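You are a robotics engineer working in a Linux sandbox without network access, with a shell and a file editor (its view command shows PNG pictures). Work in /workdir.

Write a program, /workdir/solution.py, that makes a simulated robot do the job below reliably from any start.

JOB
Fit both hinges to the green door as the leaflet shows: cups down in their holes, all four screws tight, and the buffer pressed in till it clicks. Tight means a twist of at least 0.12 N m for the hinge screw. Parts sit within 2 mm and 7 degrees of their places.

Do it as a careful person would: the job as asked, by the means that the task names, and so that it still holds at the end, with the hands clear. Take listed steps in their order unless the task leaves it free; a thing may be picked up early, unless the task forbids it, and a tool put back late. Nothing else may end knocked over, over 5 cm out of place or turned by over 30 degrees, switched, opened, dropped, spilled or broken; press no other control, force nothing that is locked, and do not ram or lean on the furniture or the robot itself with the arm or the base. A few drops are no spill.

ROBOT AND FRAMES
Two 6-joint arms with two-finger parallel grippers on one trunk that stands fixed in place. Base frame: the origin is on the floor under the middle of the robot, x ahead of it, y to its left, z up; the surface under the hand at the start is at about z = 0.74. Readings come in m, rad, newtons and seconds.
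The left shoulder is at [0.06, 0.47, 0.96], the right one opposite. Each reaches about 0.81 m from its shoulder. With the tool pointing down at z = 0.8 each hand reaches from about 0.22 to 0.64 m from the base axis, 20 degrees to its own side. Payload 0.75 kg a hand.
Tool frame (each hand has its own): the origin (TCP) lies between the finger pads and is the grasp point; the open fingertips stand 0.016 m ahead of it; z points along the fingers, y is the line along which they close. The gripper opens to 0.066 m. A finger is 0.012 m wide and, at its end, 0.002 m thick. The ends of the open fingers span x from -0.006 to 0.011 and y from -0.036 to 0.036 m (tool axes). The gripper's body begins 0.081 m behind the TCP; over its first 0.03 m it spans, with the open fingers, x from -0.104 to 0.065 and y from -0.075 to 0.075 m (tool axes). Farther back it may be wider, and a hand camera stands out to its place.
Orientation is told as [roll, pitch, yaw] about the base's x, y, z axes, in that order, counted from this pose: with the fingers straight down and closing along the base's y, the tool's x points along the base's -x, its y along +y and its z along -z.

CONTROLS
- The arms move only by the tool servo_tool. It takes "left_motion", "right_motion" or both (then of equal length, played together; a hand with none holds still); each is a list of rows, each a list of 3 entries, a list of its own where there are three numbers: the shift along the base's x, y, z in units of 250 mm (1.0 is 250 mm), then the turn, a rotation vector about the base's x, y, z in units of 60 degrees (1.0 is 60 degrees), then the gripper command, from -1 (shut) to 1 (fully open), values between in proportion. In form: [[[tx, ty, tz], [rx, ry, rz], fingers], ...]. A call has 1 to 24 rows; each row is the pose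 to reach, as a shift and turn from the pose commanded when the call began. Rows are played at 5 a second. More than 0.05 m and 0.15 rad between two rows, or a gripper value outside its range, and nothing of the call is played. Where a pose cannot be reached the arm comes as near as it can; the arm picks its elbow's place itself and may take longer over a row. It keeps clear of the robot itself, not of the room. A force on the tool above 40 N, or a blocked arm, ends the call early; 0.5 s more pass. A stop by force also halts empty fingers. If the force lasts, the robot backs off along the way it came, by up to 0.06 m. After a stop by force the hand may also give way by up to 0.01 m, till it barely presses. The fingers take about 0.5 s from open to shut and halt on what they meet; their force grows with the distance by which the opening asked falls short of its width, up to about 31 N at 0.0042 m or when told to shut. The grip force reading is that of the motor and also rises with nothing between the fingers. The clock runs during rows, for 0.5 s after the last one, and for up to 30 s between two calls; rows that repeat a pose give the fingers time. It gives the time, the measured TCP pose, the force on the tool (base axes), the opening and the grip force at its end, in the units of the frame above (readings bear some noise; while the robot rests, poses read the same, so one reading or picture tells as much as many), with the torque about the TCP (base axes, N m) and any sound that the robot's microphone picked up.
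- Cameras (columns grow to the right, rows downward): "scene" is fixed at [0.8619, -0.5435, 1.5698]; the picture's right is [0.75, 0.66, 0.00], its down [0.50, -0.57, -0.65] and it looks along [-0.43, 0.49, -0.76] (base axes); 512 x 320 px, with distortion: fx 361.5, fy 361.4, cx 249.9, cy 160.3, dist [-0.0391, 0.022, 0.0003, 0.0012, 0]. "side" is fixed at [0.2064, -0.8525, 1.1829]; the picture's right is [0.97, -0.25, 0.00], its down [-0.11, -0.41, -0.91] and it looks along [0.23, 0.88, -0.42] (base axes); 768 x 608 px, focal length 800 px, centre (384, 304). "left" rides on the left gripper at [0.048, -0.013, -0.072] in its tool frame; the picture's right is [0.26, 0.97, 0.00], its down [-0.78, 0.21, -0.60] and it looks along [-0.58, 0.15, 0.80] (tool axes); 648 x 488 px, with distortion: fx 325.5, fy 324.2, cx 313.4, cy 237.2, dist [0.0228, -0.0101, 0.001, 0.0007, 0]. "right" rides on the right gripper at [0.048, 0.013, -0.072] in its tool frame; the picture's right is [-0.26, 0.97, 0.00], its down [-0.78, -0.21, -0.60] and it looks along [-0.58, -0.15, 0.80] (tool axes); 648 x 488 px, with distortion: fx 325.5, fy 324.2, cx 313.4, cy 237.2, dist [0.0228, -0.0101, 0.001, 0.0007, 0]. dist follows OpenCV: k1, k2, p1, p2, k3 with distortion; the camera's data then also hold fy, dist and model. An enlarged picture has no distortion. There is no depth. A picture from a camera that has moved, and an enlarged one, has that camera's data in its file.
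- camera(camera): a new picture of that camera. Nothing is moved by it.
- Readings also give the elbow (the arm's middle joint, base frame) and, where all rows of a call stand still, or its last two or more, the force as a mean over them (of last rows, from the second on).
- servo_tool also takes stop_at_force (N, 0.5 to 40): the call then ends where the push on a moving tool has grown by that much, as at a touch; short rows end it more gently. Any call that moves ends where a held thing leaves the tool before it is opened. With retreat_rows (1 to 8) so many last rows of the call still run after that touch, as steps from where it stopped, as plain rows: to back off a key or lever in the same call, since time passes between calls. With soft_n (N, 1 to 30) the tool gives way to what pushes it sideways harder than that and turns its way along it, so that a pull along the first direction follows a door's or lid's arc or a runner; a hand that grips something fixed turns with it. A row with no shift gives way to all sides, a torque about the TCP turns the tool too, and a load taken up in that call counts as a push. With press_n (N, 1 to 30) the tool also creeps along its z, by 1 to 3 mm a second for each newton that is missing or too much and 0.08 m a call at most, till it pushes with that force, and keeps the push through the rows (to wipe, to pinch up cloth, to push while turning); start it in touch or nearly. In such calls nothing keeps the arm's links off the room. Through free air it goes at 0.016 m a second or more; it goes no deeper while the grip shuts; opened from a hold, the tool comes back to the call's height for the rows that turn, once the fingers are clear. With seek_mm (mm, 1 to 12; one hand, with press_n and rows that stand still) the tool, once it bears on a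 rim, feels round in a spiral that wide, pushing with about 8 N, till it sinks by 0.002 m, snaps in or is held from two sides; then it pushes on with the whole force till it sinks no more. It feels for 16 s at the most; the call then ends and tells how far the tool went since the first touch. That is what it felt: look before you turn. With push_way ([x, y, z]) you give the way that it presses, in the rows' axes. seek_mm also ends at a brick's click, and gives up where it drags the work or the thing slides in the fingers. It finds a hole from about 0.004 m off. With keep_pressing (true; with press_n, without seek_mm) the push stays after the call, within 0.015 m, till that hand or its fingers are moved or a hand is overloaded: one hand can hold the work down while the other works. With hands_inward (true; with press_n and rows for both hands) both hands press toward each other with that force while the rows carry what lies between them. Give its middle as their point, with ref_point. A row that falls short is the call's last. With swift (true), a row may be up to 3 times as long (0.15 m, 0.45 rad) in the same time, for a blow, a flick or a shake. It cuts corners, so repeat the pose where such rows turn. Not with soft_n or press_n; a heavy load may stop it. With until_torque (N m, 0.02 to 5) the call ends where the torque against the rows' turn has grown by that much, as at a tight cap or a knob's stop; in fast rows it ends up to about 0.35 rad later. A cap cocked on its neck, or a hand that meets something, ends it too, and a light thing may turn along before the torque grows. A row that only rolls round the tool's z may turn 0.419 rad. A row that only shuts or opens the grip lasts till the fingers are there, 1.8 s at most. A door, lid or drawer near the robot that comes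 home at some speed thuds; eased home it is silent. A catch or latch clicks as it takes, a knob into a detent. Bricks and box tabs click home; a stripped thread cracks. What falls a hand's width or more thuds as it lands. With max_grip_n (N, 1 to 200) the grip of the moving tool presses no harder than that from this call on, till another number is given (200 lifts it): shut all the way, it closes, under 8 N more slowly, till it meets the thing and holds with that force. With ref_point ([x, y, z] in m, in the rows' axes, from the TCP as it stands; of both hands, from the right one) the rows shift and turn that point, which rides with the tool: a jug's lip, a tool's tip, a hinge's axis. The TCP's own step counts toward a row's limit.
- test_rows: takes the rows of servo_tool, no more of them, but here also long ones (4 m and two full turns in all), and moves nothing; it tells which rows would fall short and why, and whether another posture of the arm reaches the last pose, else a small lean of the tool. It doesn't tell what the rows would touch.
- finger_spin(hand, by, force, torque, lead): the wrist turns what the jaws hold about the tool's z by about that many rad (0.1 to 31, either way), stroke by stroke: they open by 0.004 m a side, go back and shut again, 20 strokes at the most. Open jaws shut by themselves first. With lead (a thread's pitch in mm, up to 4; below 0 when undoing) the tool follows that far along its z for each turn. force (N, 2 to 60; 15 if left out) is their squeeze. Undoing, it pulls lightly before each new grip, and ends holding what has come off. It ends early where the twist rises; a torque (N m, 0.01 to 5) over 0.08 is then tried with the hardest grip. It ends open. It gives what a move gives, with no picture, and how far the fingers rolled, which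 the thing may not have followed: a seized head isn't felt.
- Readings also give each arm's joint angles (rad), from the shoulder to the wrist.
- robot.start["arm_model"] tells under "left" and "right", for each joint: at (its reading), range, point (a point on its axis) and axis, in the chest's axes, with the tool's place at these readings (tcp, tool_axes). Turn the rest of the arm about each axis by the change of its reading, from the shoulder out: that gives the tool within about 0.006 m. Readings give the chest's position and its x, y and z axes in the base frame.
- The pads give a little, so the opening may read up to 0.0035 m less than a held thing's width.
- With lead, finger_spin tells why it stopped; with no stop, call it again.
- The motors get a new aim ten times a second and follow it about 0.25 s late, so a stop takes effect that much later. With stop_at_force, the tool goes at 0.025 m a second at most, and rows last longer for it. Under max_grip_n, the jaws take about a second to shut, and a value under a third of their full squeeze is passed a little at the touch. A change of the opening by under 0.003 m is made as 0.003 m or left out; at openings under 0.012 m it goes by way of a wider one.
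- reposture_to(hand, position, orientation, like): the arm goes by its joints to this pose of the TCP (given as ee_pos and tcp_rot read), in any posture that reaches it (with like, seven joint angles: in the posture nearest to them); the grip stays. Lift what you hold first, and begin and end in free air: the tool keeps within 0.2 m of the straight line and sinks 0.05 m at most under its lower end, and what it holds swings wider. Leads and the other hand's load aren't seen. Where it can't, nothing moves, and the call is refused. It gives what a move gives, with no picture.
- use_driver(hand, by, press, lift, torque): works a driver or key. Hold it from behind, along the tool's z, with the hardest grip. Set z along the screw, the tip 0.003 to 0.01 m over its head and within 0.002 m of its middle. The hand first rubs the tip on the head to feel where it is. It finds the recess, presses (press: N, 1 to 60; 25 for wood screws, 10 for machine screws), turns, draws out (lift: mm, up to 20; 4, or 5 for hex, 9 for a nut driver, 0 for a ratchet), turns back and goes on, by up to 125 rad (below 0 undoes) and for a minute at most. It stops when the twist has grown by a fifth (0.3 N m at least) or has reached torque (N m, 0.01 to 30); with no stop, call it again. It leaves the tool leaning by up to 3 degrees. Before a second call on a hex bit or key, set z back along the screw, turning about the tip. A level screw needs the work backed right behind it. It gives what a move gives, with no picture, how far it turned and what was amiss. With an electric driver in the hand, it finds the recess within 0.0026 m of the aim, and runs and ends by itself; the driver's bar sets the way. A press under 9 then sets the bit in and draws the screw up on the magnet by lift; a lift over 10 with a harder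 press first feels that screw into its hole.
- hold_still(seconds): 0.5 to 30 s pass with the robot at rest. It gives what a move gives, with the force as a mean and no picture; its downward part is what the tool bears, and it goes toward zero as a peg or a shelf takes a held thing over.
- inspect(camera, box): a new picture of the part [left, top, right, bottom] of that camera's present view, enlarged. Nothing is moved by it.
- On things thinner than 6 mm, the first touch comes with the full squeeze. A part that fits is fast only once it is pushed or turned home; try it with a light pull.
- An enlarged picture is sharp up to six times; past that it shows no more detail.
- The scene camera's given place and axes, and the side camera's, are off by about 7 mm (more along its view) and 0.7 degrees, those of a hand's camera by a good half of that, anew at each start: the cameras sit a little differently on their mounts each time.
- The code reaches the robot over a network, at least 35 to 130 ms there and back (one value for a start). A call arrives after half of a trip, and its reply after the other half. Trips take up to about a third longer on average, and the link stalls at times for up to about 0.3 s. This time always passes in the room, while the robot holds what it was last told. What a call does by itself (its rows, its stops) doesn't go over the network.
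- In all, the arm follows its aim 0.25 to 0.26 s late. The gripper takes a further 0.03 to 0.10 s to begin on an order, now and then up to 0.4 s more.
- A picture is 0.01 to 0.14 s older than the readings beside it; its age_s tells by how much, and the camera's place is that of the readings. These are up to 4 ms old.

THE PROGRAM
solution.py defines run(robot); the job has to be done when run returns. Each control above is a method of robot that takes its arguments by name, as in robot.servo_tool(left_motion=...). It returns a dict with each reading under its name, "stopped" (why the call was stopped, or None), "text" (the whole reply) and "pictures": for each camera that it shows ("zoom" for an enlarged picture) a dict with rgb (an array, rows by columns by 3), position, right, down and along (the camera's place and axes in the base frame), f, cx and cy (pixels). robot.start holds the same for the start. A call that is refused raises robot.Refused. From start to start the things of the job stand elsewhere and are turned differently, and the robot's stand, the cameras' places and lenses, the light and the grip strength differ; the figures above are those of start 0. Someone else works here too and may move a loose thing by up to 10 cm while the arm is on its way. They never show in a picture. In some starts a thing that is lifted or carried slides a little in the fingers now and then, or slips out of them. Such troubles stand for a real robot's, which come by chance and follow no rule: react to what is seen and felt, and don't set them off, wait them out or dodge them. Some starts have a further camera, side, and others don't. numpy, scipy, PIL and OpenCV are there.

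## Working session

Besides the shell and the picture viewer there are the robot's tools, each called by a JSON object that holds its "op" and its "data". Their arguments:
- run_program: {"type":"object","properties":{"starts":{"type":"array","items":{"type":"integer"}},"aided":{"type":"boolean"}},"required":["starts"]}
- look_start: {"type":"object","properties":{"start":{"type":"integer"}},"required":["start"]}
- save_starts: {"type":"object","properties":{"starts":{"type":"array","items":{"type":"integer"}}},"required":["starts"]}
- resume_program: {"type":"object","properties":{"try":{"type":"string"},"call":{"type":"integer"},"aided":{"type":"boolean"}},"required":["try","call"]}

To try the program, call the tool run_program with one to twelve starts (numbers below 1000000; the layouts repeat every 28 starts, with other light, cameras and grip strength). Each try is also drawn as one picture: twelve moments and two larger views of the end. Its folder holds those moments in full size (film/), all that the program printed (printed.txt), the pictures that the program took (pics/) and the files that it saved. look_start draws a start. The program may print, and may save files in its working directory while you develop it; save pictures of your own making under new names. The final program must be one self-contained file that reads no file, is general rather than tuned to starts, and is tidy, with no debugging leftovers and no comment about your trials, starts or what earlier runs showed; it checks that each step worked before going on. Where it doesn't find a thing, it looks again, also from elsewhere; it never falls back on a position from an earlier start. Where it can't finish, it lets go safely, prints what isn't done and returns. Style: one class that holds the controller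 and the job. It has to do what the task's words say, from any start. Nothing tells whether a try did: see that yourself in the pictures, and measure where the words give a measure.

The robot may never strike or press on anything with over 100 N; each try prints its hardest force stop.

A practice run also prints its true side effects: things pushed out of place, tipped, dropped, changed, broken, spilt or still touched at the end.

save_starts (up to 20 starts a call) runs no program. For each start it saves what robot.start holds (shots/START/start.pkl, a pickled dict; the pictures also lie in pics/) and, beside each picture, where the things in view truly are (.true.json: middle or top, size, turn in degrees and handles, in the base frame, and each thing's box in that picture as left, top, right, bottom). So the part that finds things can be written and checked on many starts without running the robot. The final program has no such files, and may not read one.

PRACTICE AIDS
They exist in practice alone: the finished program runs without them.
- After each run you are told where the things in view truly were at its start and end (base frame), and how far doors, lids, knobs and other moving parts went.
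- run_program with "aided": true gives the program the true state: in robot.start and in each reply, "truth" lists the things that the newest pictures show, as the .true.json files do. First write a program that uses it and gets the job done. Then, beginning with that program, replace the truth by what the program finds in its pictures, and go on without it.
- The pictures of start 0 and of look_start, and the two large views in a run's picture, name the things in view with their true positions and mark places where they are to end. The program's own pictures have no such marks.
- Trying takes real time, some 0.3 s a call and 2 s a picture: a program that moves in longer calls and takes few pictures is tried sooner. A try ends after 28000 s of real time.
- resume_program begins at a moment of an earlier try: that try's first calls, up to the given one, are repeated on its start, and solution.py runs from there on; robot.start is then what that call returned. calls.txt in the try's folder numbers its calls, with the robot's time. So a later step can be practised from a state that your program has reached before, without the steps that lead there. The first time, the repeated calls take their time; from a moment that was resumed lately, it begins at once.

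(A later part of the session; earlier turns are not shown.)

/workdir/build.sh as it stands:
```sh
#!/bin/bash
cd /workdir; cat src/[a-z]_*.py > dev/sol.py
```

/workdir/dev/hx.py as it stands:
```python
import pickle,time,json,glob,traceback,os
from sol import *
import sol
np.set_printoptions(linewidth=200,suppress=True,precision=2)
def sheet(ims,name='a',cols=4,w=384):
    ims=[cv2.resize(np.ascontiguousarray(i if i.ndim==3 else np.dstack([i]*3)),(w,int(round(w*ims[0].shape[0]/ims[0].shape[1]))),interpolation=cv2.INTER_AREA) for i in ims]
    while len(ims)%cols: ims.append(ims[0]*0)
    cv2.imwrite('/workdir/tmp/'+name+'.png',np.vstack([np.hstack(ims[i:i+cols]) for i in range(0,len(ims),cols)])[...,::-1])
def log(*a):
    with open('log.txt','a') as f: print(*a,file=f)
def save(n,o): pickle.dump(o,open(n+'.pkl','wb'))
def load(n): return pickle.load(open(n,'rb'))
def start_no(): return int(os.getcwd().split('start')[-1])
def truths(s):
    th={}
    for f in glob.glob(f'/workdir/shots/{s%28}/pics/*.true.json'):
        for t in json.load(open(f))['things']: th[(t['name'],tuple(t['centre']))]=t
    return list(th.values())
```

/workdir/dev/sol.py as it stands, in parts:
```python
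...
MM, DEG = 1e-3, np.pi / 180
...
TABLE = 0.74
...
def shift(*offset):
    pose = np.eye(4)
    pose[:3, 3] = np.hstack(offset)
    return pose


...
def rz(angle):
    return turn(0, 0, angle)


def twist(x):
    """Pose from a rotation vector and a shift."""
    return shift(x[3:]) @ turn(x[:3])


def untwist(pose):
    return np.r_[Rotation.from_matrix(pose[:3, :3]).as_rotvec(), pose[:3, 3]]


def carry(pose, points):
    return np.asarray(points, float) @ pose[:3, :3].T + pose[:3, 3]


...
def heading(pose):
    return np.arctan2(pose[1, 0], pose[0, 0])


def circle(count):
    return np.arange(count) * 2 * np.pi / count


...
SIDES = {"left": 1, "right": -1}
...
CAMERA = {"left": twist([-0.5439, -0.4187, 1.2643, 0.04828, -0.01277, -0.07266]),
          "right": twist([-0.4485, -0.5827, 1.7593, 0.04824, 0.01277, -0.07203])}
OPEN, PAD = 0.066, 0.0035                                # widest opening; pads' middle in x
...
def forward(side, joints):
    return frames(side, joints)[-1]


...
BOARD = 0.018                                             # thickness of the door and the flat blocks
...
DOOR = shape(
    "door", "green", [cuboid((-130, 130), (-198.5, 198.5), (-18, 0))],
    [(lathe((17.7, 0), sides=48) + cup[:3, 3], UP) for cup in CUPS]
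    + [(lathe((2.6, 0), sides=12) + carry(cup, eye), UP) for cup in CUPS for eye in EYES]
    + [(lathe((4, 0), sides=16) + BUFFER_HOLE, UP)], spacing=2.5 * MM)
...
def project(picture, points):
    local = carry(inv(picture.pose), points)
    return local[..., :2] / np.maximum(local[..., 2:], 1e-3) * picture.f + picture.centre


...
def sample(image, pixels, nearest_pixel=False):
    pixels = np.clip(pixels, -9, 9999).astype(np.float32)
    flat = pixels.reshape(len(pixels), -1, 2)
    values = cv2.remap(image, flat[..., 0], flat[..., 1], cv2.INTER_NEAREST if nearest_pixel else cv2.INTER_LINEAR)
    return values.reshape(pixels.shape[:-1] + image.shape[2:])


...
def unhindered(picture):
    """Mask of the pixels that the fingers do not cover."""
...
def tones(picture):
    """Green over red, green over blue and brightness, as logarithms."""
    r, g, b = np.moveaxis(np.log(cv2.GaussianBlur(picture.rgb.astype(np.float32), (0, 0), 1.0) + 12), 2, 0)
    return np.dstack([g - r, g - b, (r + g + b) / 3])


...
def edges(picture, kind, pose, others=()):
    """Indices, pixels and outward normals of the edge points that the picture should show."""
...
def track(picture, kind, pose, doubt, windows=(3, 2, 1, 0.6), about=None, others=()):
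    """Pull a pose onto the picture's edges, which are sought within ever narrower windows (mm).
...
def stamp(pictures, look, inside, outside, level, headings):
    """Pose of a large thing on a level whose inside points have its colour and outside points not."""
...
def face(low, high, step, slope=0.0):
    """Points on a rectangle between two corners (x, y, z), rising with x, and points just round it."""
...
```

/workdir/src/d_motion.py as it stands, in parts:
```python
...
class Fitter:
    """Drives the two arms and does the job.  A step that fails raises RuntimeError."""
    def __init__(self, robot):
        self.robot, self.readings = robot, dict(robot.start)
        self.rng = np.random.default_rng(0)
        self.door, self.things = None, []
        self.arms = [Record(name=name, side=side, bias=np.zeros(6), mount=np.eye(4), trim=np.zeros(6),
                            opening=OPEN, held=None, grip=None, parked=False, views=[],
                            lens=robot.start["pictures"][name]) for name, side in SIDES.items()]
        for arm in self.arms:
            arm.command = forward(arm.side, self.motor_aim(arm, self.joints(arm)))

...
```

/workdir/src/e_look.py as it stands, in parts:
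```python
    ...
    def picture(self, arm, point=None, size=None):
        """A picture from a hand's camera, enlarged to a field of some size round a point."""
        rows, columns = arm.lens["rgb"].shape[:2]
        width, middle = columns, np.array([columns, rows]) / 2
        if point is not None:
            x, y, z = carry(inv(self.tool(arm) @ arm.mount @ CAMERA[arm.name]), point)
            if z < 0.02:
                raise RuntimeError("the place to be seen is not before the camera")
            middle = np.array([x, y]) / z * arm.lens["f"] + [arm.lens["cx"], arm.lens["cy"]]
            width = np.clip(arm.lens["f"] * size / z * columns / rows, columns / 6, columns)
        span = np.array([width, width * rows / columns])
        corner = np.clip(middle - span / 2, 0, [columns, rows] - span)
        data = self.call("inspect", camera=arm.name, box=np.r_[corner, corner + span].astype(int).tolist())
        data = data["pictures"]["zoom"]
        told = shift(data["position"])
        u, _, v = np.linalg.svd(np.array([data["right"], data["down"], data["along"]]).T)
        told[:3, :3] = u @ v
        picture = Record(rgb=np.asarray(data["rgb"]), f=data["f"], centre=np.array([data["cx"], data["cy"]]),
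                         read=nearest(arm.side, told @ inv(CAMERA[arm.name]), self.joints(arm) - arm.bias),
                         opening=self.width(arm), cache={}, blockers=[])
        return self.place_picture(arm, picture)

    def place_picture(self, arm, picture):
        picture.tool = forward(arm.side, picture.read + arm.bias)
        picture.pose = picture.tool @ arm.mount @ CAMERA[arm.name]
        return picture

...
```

View /workdir/tmp/a.png

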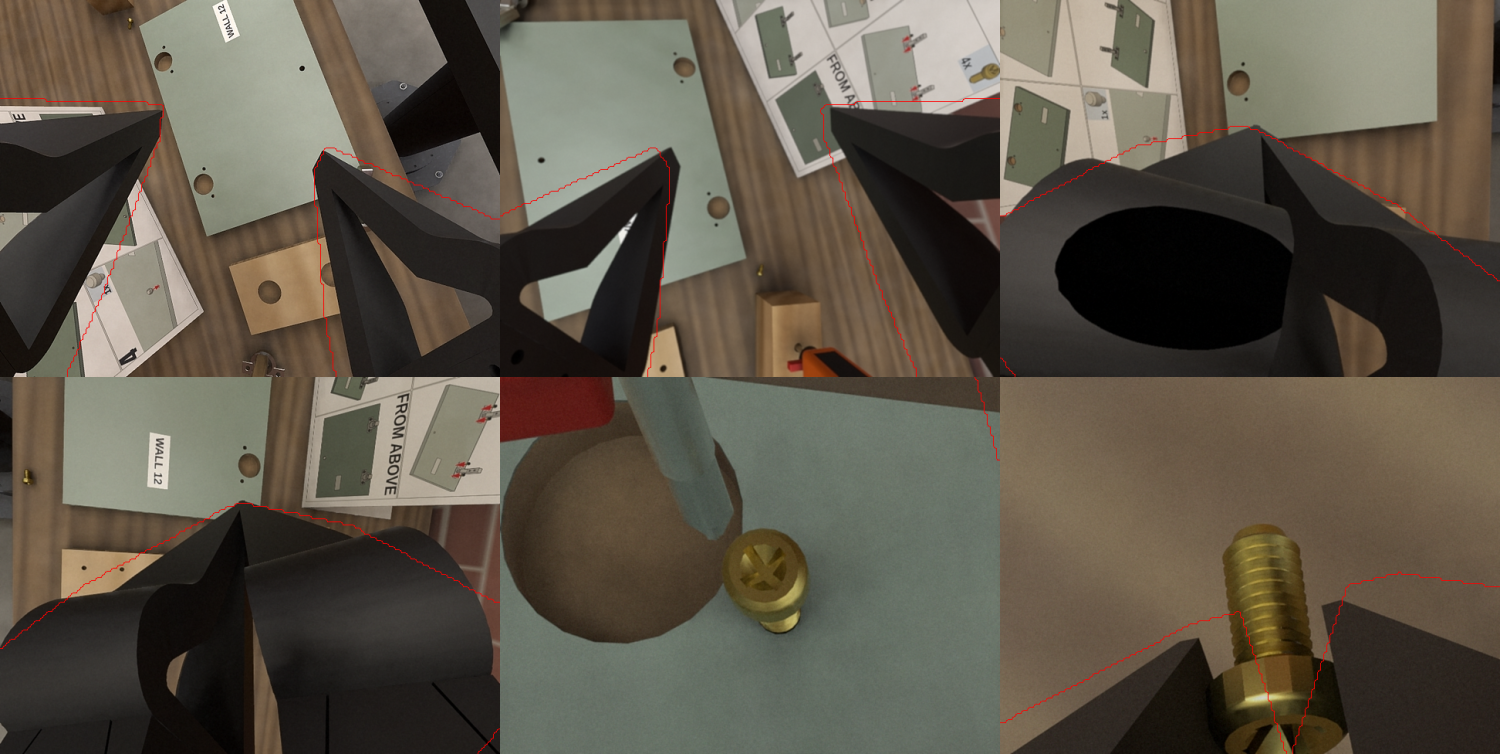

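```bash
cd /workdir/src; cat >> e_look.py <<'E'
    def calibrate(self, passes):
        """Fit the joints' bias, the cameras' mounts and the door's pose to all views of the door."""
        spread_of = np.r_[0.02, 0.008, 0.012, 0.05, 0.03, 0.04, [0.005] * 3, [0.004] * 3]
        slop = np.diag(np.repeat([0.002, 0.0005], 3) ** 2)
        for windows in passes:
            sights = []
            for k, arm in enumerate(self.arms):
                for view in arm.views:
                    fit = track(view, DOOR, self.door.pose, np.repeat([0.04, 0.012], 3), windows, view.pose)
                    if fit.count > 60 and fit.score > 0.35:
                        values, vectors = np.linalg.eigh(fit.information @ inv(np.eye(6) + slop @ fit.information))
                        sights.append((k, view.read, inv(fit.pose) @ view.pose,
                                       (vectors * np.sqrt(np.maximum(values, 0))).T))
            if any(sum(sight[0] == k for sight in sights) < 2 for k in (0, 1)):
                raise RuntimeError("the door's edges are not seen well enough")

            def door(x):
                return shift(x[24:26], TABLE + BOARD) @ rz(x[26])

            def misses(x):
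                rows = []
                for k, read, camera, weights in sights:
                    arm, own = self.arms[k], x[12 * k:12 * k + 12]
                    eye = forward(arm.side, read + own[:6]) @ twist(own[6:]) @ CAMERA[arm.name]
                    miss = weights @ untwist(inv(eye) @ door(x) @ camera)
                    size = miss @ miss / 9 + 1e-9
                    rows.append(miss * np.sqrt(np.log1p(size) / size))
                return np.concatenate(rows + [x[:12] / spread_of, x[12:24] / spread_of])

            guess = np.hstack([np.r_[arm.bias, untwist(arm.mount)] for arm in self.arms]
                              + [self.door.pose[:2, 3], heading(self.door.pose)])
            x = least_squares(misses, guess, x_scale=0.01, ftol=1e-4).x
            self.door.pose = door(x)
            for arm, own in zip(self.arms, (x[:12], x[12:24])):
                arm.bias, arm.mount = own[:6], twist(own[6:])
                for view in arm.views:
                    self.place_picture(arm, view)

    def first_sight(self):
        """From the views taken so far: the table's colour, the door, and a first calibration."""
        for arm in self.arms:
            bare = np.array([[x, y * arm.side, TABLE] for x in np.arange(0.4, 0.7, 0.01)
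                             for y in np.arange(0.3, 0.55, 0.01)])
            arm.tint = np.median(np.vstack([
                sample(tones(view), project(view, bare))[sample(unhindered(view), project(view, bare)) > 0.99]
                for view in arm.views]), 0)
            for view in arm.views:
                view.tint = arm.tint
        score, pose = stamp([view for arm in self.arms for view in arm.views], "green",
                            *face((-0.13, -0.1985, 0), (0.13, 0.1985, 0), 0.03), TABLE + BOARD, circle(72)[:36] - np.pi / 2)
        if score < 0.3:
            raise RuntimeError("the door is not in sight")
        self.door = Record(kind=DOOR, pose=pose)
        self.calibrate([(50, 35, 20, 10, 5, 3), (16, 8, 4, 2), (5, 3, 1.5)])

E
sed -i 's/opening=self.width(arm), cache={}, blockers=\[\])/opening=self.width(arm), tint=arm.tint, cache={})/' e_look.py
sed -i 's/opening=OPEN, held=None, grip=None, parked=False, views=\[\],/opening=OPEN, held=None, grip=None, parked=False, views=[], tint=None,/' d_motion.py
cd ..; ./build.sh; cd dev; cat >> hx.py <<'E'
def offline(V):
    F=Fitter.__new__(Fitter); F.things=[]; F.door=None; F.rng=np.random.default_rng(0)
    F.arms=[Record(name=n,side=s,bias=np.zeros(6),mount=np.eye(4),views=v,held=None,opening=OPEN,trim=np.zeros(6)) for (n,s),v in zip(SIDES.items(),V)]; return F
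def draw(p,kind,T,im=None,col=(255,0,0)):
    im=p.rgb.copy() if im is None else im
    for u in edges(p,kind,T)[1]:
        if abs(u).max()<3000: cv2.circle(im,tuple(u.round().astype(int).tolist()),1,col,-1)
    return im
E
cat > t2.py <<'E'
from hx import *
out=[]
for r in sorted(glob.glob('../runs/033*')):
    V,th=load(r+'/survey.pkl'); F=offline(V); t=time.time(); F.first_sight(); d=[t for t in th if t['name']=='wall unit door'][0]
    print(r[-3:],round(time.time()-t,1),(F.door.pose[:2,3]-d['centre'][:2])*1e3,round(heading(F.door.pose)/DEG,2),[round(track(v,DOOR,F.door.pose,[1e-5]*6,(1.5,)).score,2) for a in F.arms for v in a.views])
    for a in F.arms:
        for v in a.views: v.cache={}
    out.append((F.arms,F.door.pose,th))
save('../tmp/surv',out)
E
python3 t2.py 2>&1 | sed 's/np.float64//g'
```

```text
113 2.6 [-0.46 -0.97] -0.24 [(0.98), (0.76), (0.67), 0, (0.7), (0.75), (0.86), (0.66), (0.58), (0.7)]
116 2.7 [-4.69  3.04] 0.12 [(0.86), (0.92), (0.59), (0.23), (0.69), (0.89), (0.89), (0.82), (0.56), (0.39)]
118 2.7 [-1.58 -4.17] -0.74 [(0.98), (0.78), (0.63), 0, (0.72), (0.93), (0.94), (0.91), (0.9), (0.94)]
120 2.7 [-8.    3.66] 0.4 [(0.71), (0.71), (0.48), (0.41), (0.36), (0.7), (0.96), (0.97), (0.88), (0.59)]
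129 2.9 [-1.5  -5.91] -1.08 [(0.96), (0.94), (0.67), (0.56), (0.93), (0.92), (0.85), (0.42), (0.02), (0.42)]
137 2.5 [-1.02 -5.81] -0.47 [(0.97), (0.78), (0.57), 0, (0.25), (0.95), (0.88), (0.91), (0.94), (0.76)]
```

```bash
cd /workdir/dev; cat > t3.py <<'E'
from hx import *
S=load('../tmp/surv.pkl'); C={}
def add(n,p,P):
    u=project(p,np.array(P,float).reshape(-1,3)); ok=sample(unhindered(p),u)>.99
    if ok.any(): C.setdefault(n,[]).append(np.median(sample(tones(p),u)[ok],0)-p.tint)
ims=[]
for arms,door,th in S:
    for a in arms:
        for p in a.views:
            for t in th:
                c=np.array(t['centre']); n=t['name']
                if 'size' not in t: continue
                if n in('hinge screw','door buffer'):
                    u=project(p,c).round().astype(int)
                    if sample(unhindered(p),u[None].astype(float))[0]>.99 and u.min()>12:
                        w=(tones(p)[u[1]-10:u[1]+10,u[0]-10:u[0]+10]-p.tint).reshape(-1,3); k=np.argsort(w[:,1] if n[0]=='h' else w[:,2]-w[:,1])[-25:]; C.setdefault(n,[]).append(w[k].mean(0))
                elif n!='concealed hinge':
                    h=np.array(t['size'])/2; add(n,p,carry(shift(c)@rz(t['yaw']*DEG),[[x*h[0],y*h[1],h[2]] for x in np.linspace(-.6,.6,7) for y in np.linspace(-.6,.6,7)]))
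            for P in np.random.rand(20,3)*[.3,.1,0]+[.4,.5,TABLE]: add('table',p,P)
for n,v in C.items(): print(n,len(v),*np.percentile(v,[5,25,50,75,95],axis=0).T)
for k,i in((0,1),(0,4),(4,2),(3,2),(2,3),(3,6),(1,8),(5,9)):
    p=[v for a in S[k][0] for v in a.views][i]; t=tones(p)-p.tint; ims+=[p.rgb,np.clip(128+t*[400,400,100],0,255).astype('u1')]
sheet(ims,'a',4,450)
E
python3 t3.py
```

```text
hinge screw 75 [-0.09 -0.06 -0.04 -0.02 -0.  ] [0.33 0.39 0.44 0.5  0.56] [-0.65 -0.54 -0.43 -0.34 -0.26]
hinge block 36 [-0.02 -0.01  0.    0.    0.01] [0.04 0.05 0.06 0.06 0.08] [0.17 0.25 0.35 0.47 0.53]
wall unit door 51 [0.21 0.22 0.22 0.23 0.23] [-0.14 -0.13 -0.12 -0.11 -0.09] [0.27 0.33 0.4  0.48 0.58]
leaflet 3 [0.14 0.15 0.17 0.18 0.18] [-0.22 -0.21 -0.21 -0.19 -0.18] [0.65 0.65 0.65 0.68 0.71]
table 189 [-0.13 -0.01 -0.    0.01  0.08] [-0.12 -0.04 -0.01 -0.    0.02] [-0.73 -0.14 -0.03  0.05  0.12]
tool block 24 [-0.14 -0.08 -0.07 -0.07 -0.05] [0.11 0.14 0.15 0.16 0.32] [-0.12 -0.02  0.05  0.13  0.22]
electric cross screwdriver 6 [-0.57 -0.56 -0.56 -0.55 -0.54] [0.57 0.6  0.62 0.69 0.73] [-0.12 -0.12 -0.09 -0.07 -0.05]
cross screwdriver 7 [-0.09 -0.08 -0.07 -0.06 -0.05] [0.18 0.43 0.7  0.72 0.99] [-0.09 -0.06 -0.05  0.05  0.15]
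door buffer 14 [0.13 0.13 0.14 0.15 0.19] [-0.2  -0.19 -0.17 -0.17 -0.16] [0.66 0.68 0.75 0.8  0.82]
screw block 25 [0.   0.01 0.01 0.02 0.02] [0.03 0.03 0.04 0.05 0.06] [0.35 0.38 0.43 0.47 0.55]
```

View /workdir/tmp/a.png

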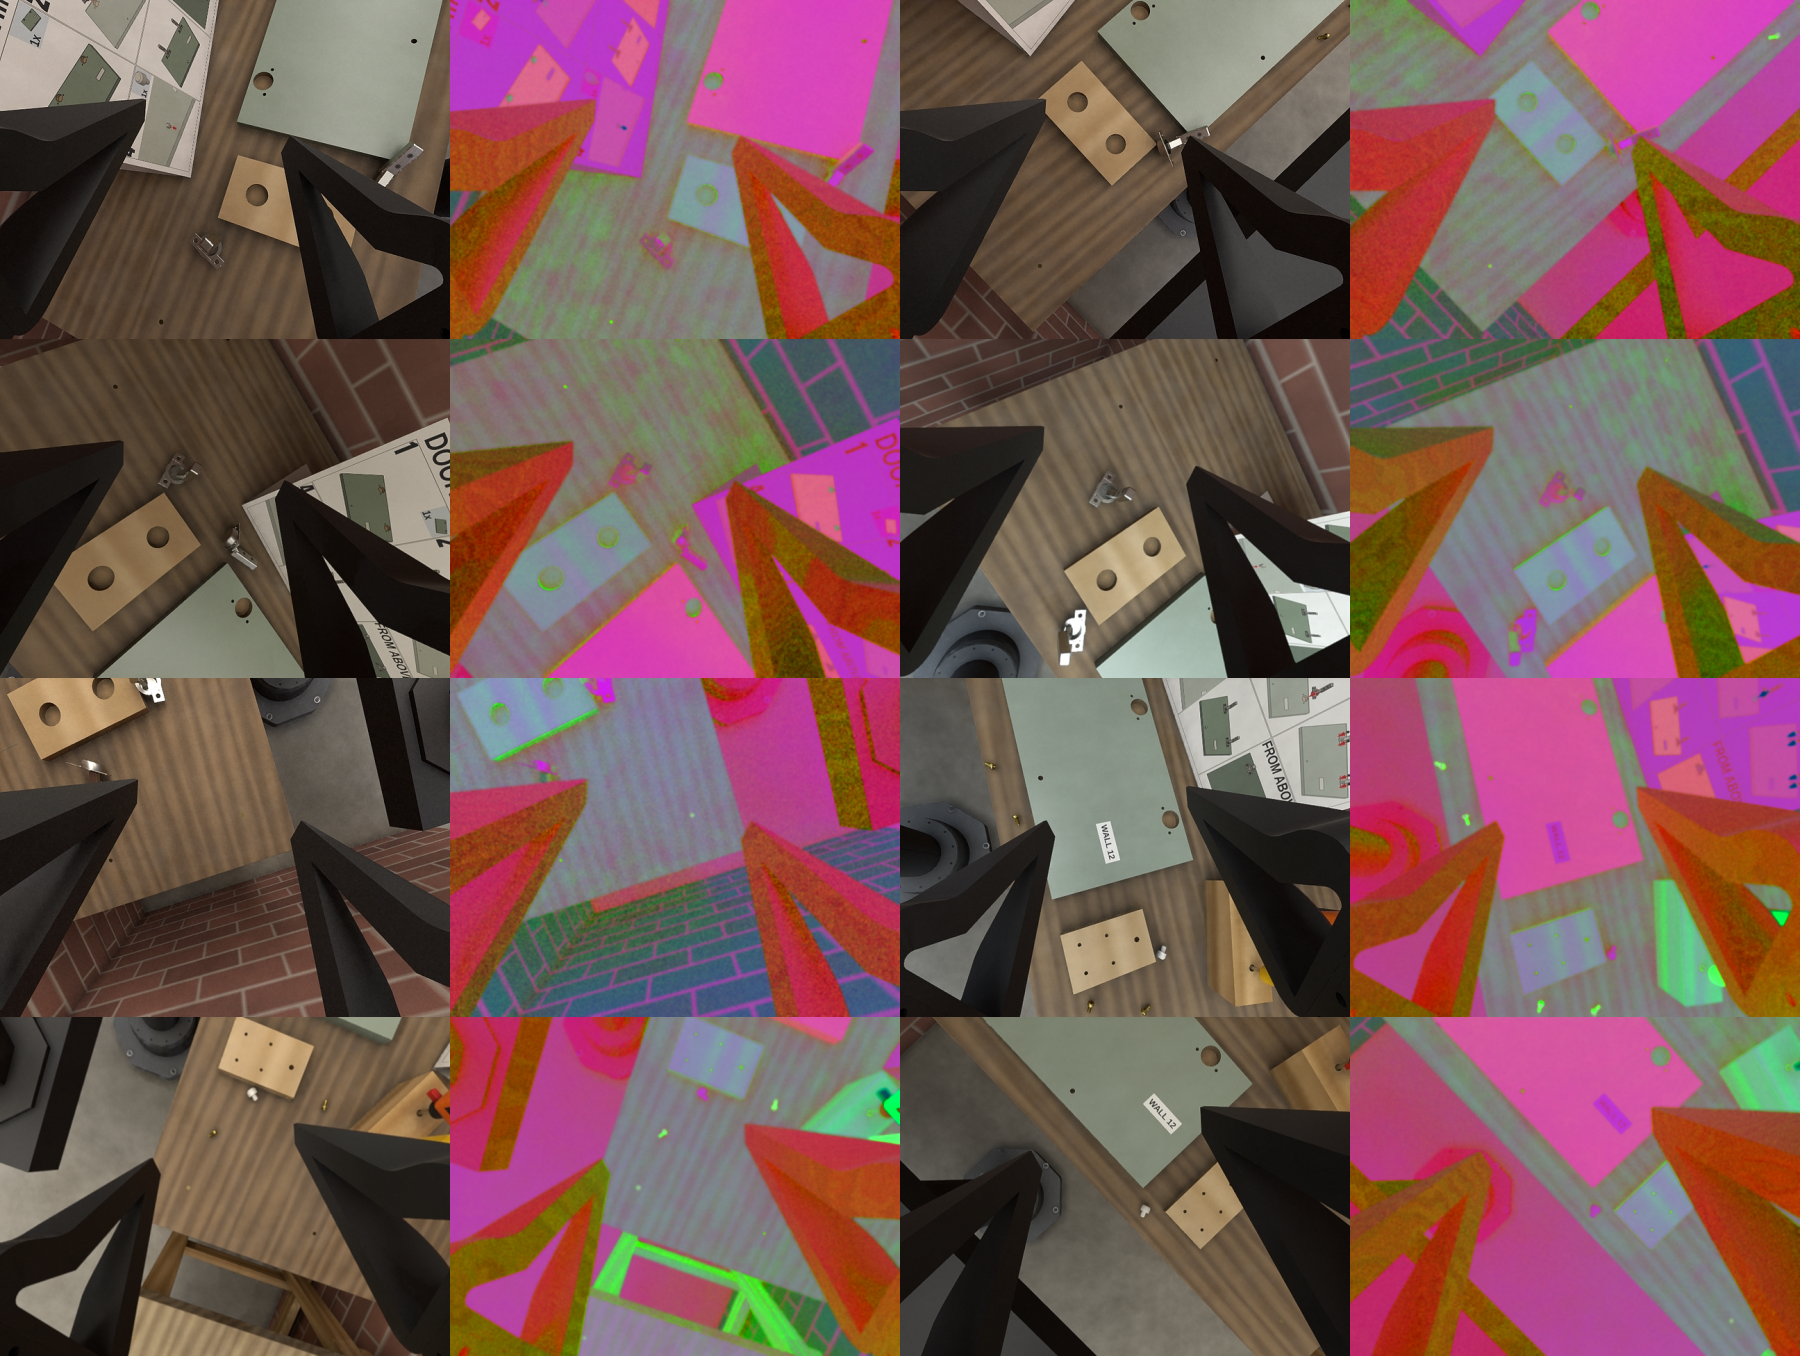

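```bash
cd /workdir; ls; ls src dev; wc -l src/*; cat build.sh
```

```text
build.sh
dev
pics
runs
shots
solution.py
src
start0
tmp
tools_list.py
dev:
__pycache__
arm.py
base.py
calib.py
door1.py
edge.py
exp.py
fitd.py
fith.py
fk.py
fr1.py
hx.py
kin1.py
kin2.py
meas.py
plan.py
plot.py
rig.py
see.py
sol.py
t1.py
t2.py
t3.py

src:
a_geometry.py
b_shapes.py
c_vision.py
c_vision2.py
d_motion.py
e_look.py
  243 src/a_geometry.py
  123 src/b_shapes.py
  207 src/c_vision.py
   10 src/c_vision2.py
  184 src/d_motion.py
   92 src/e_look.py
  859 total
#!/bin/bash
cd /workdir; cat src/[a-z]_*.py > dev/sol.py
```

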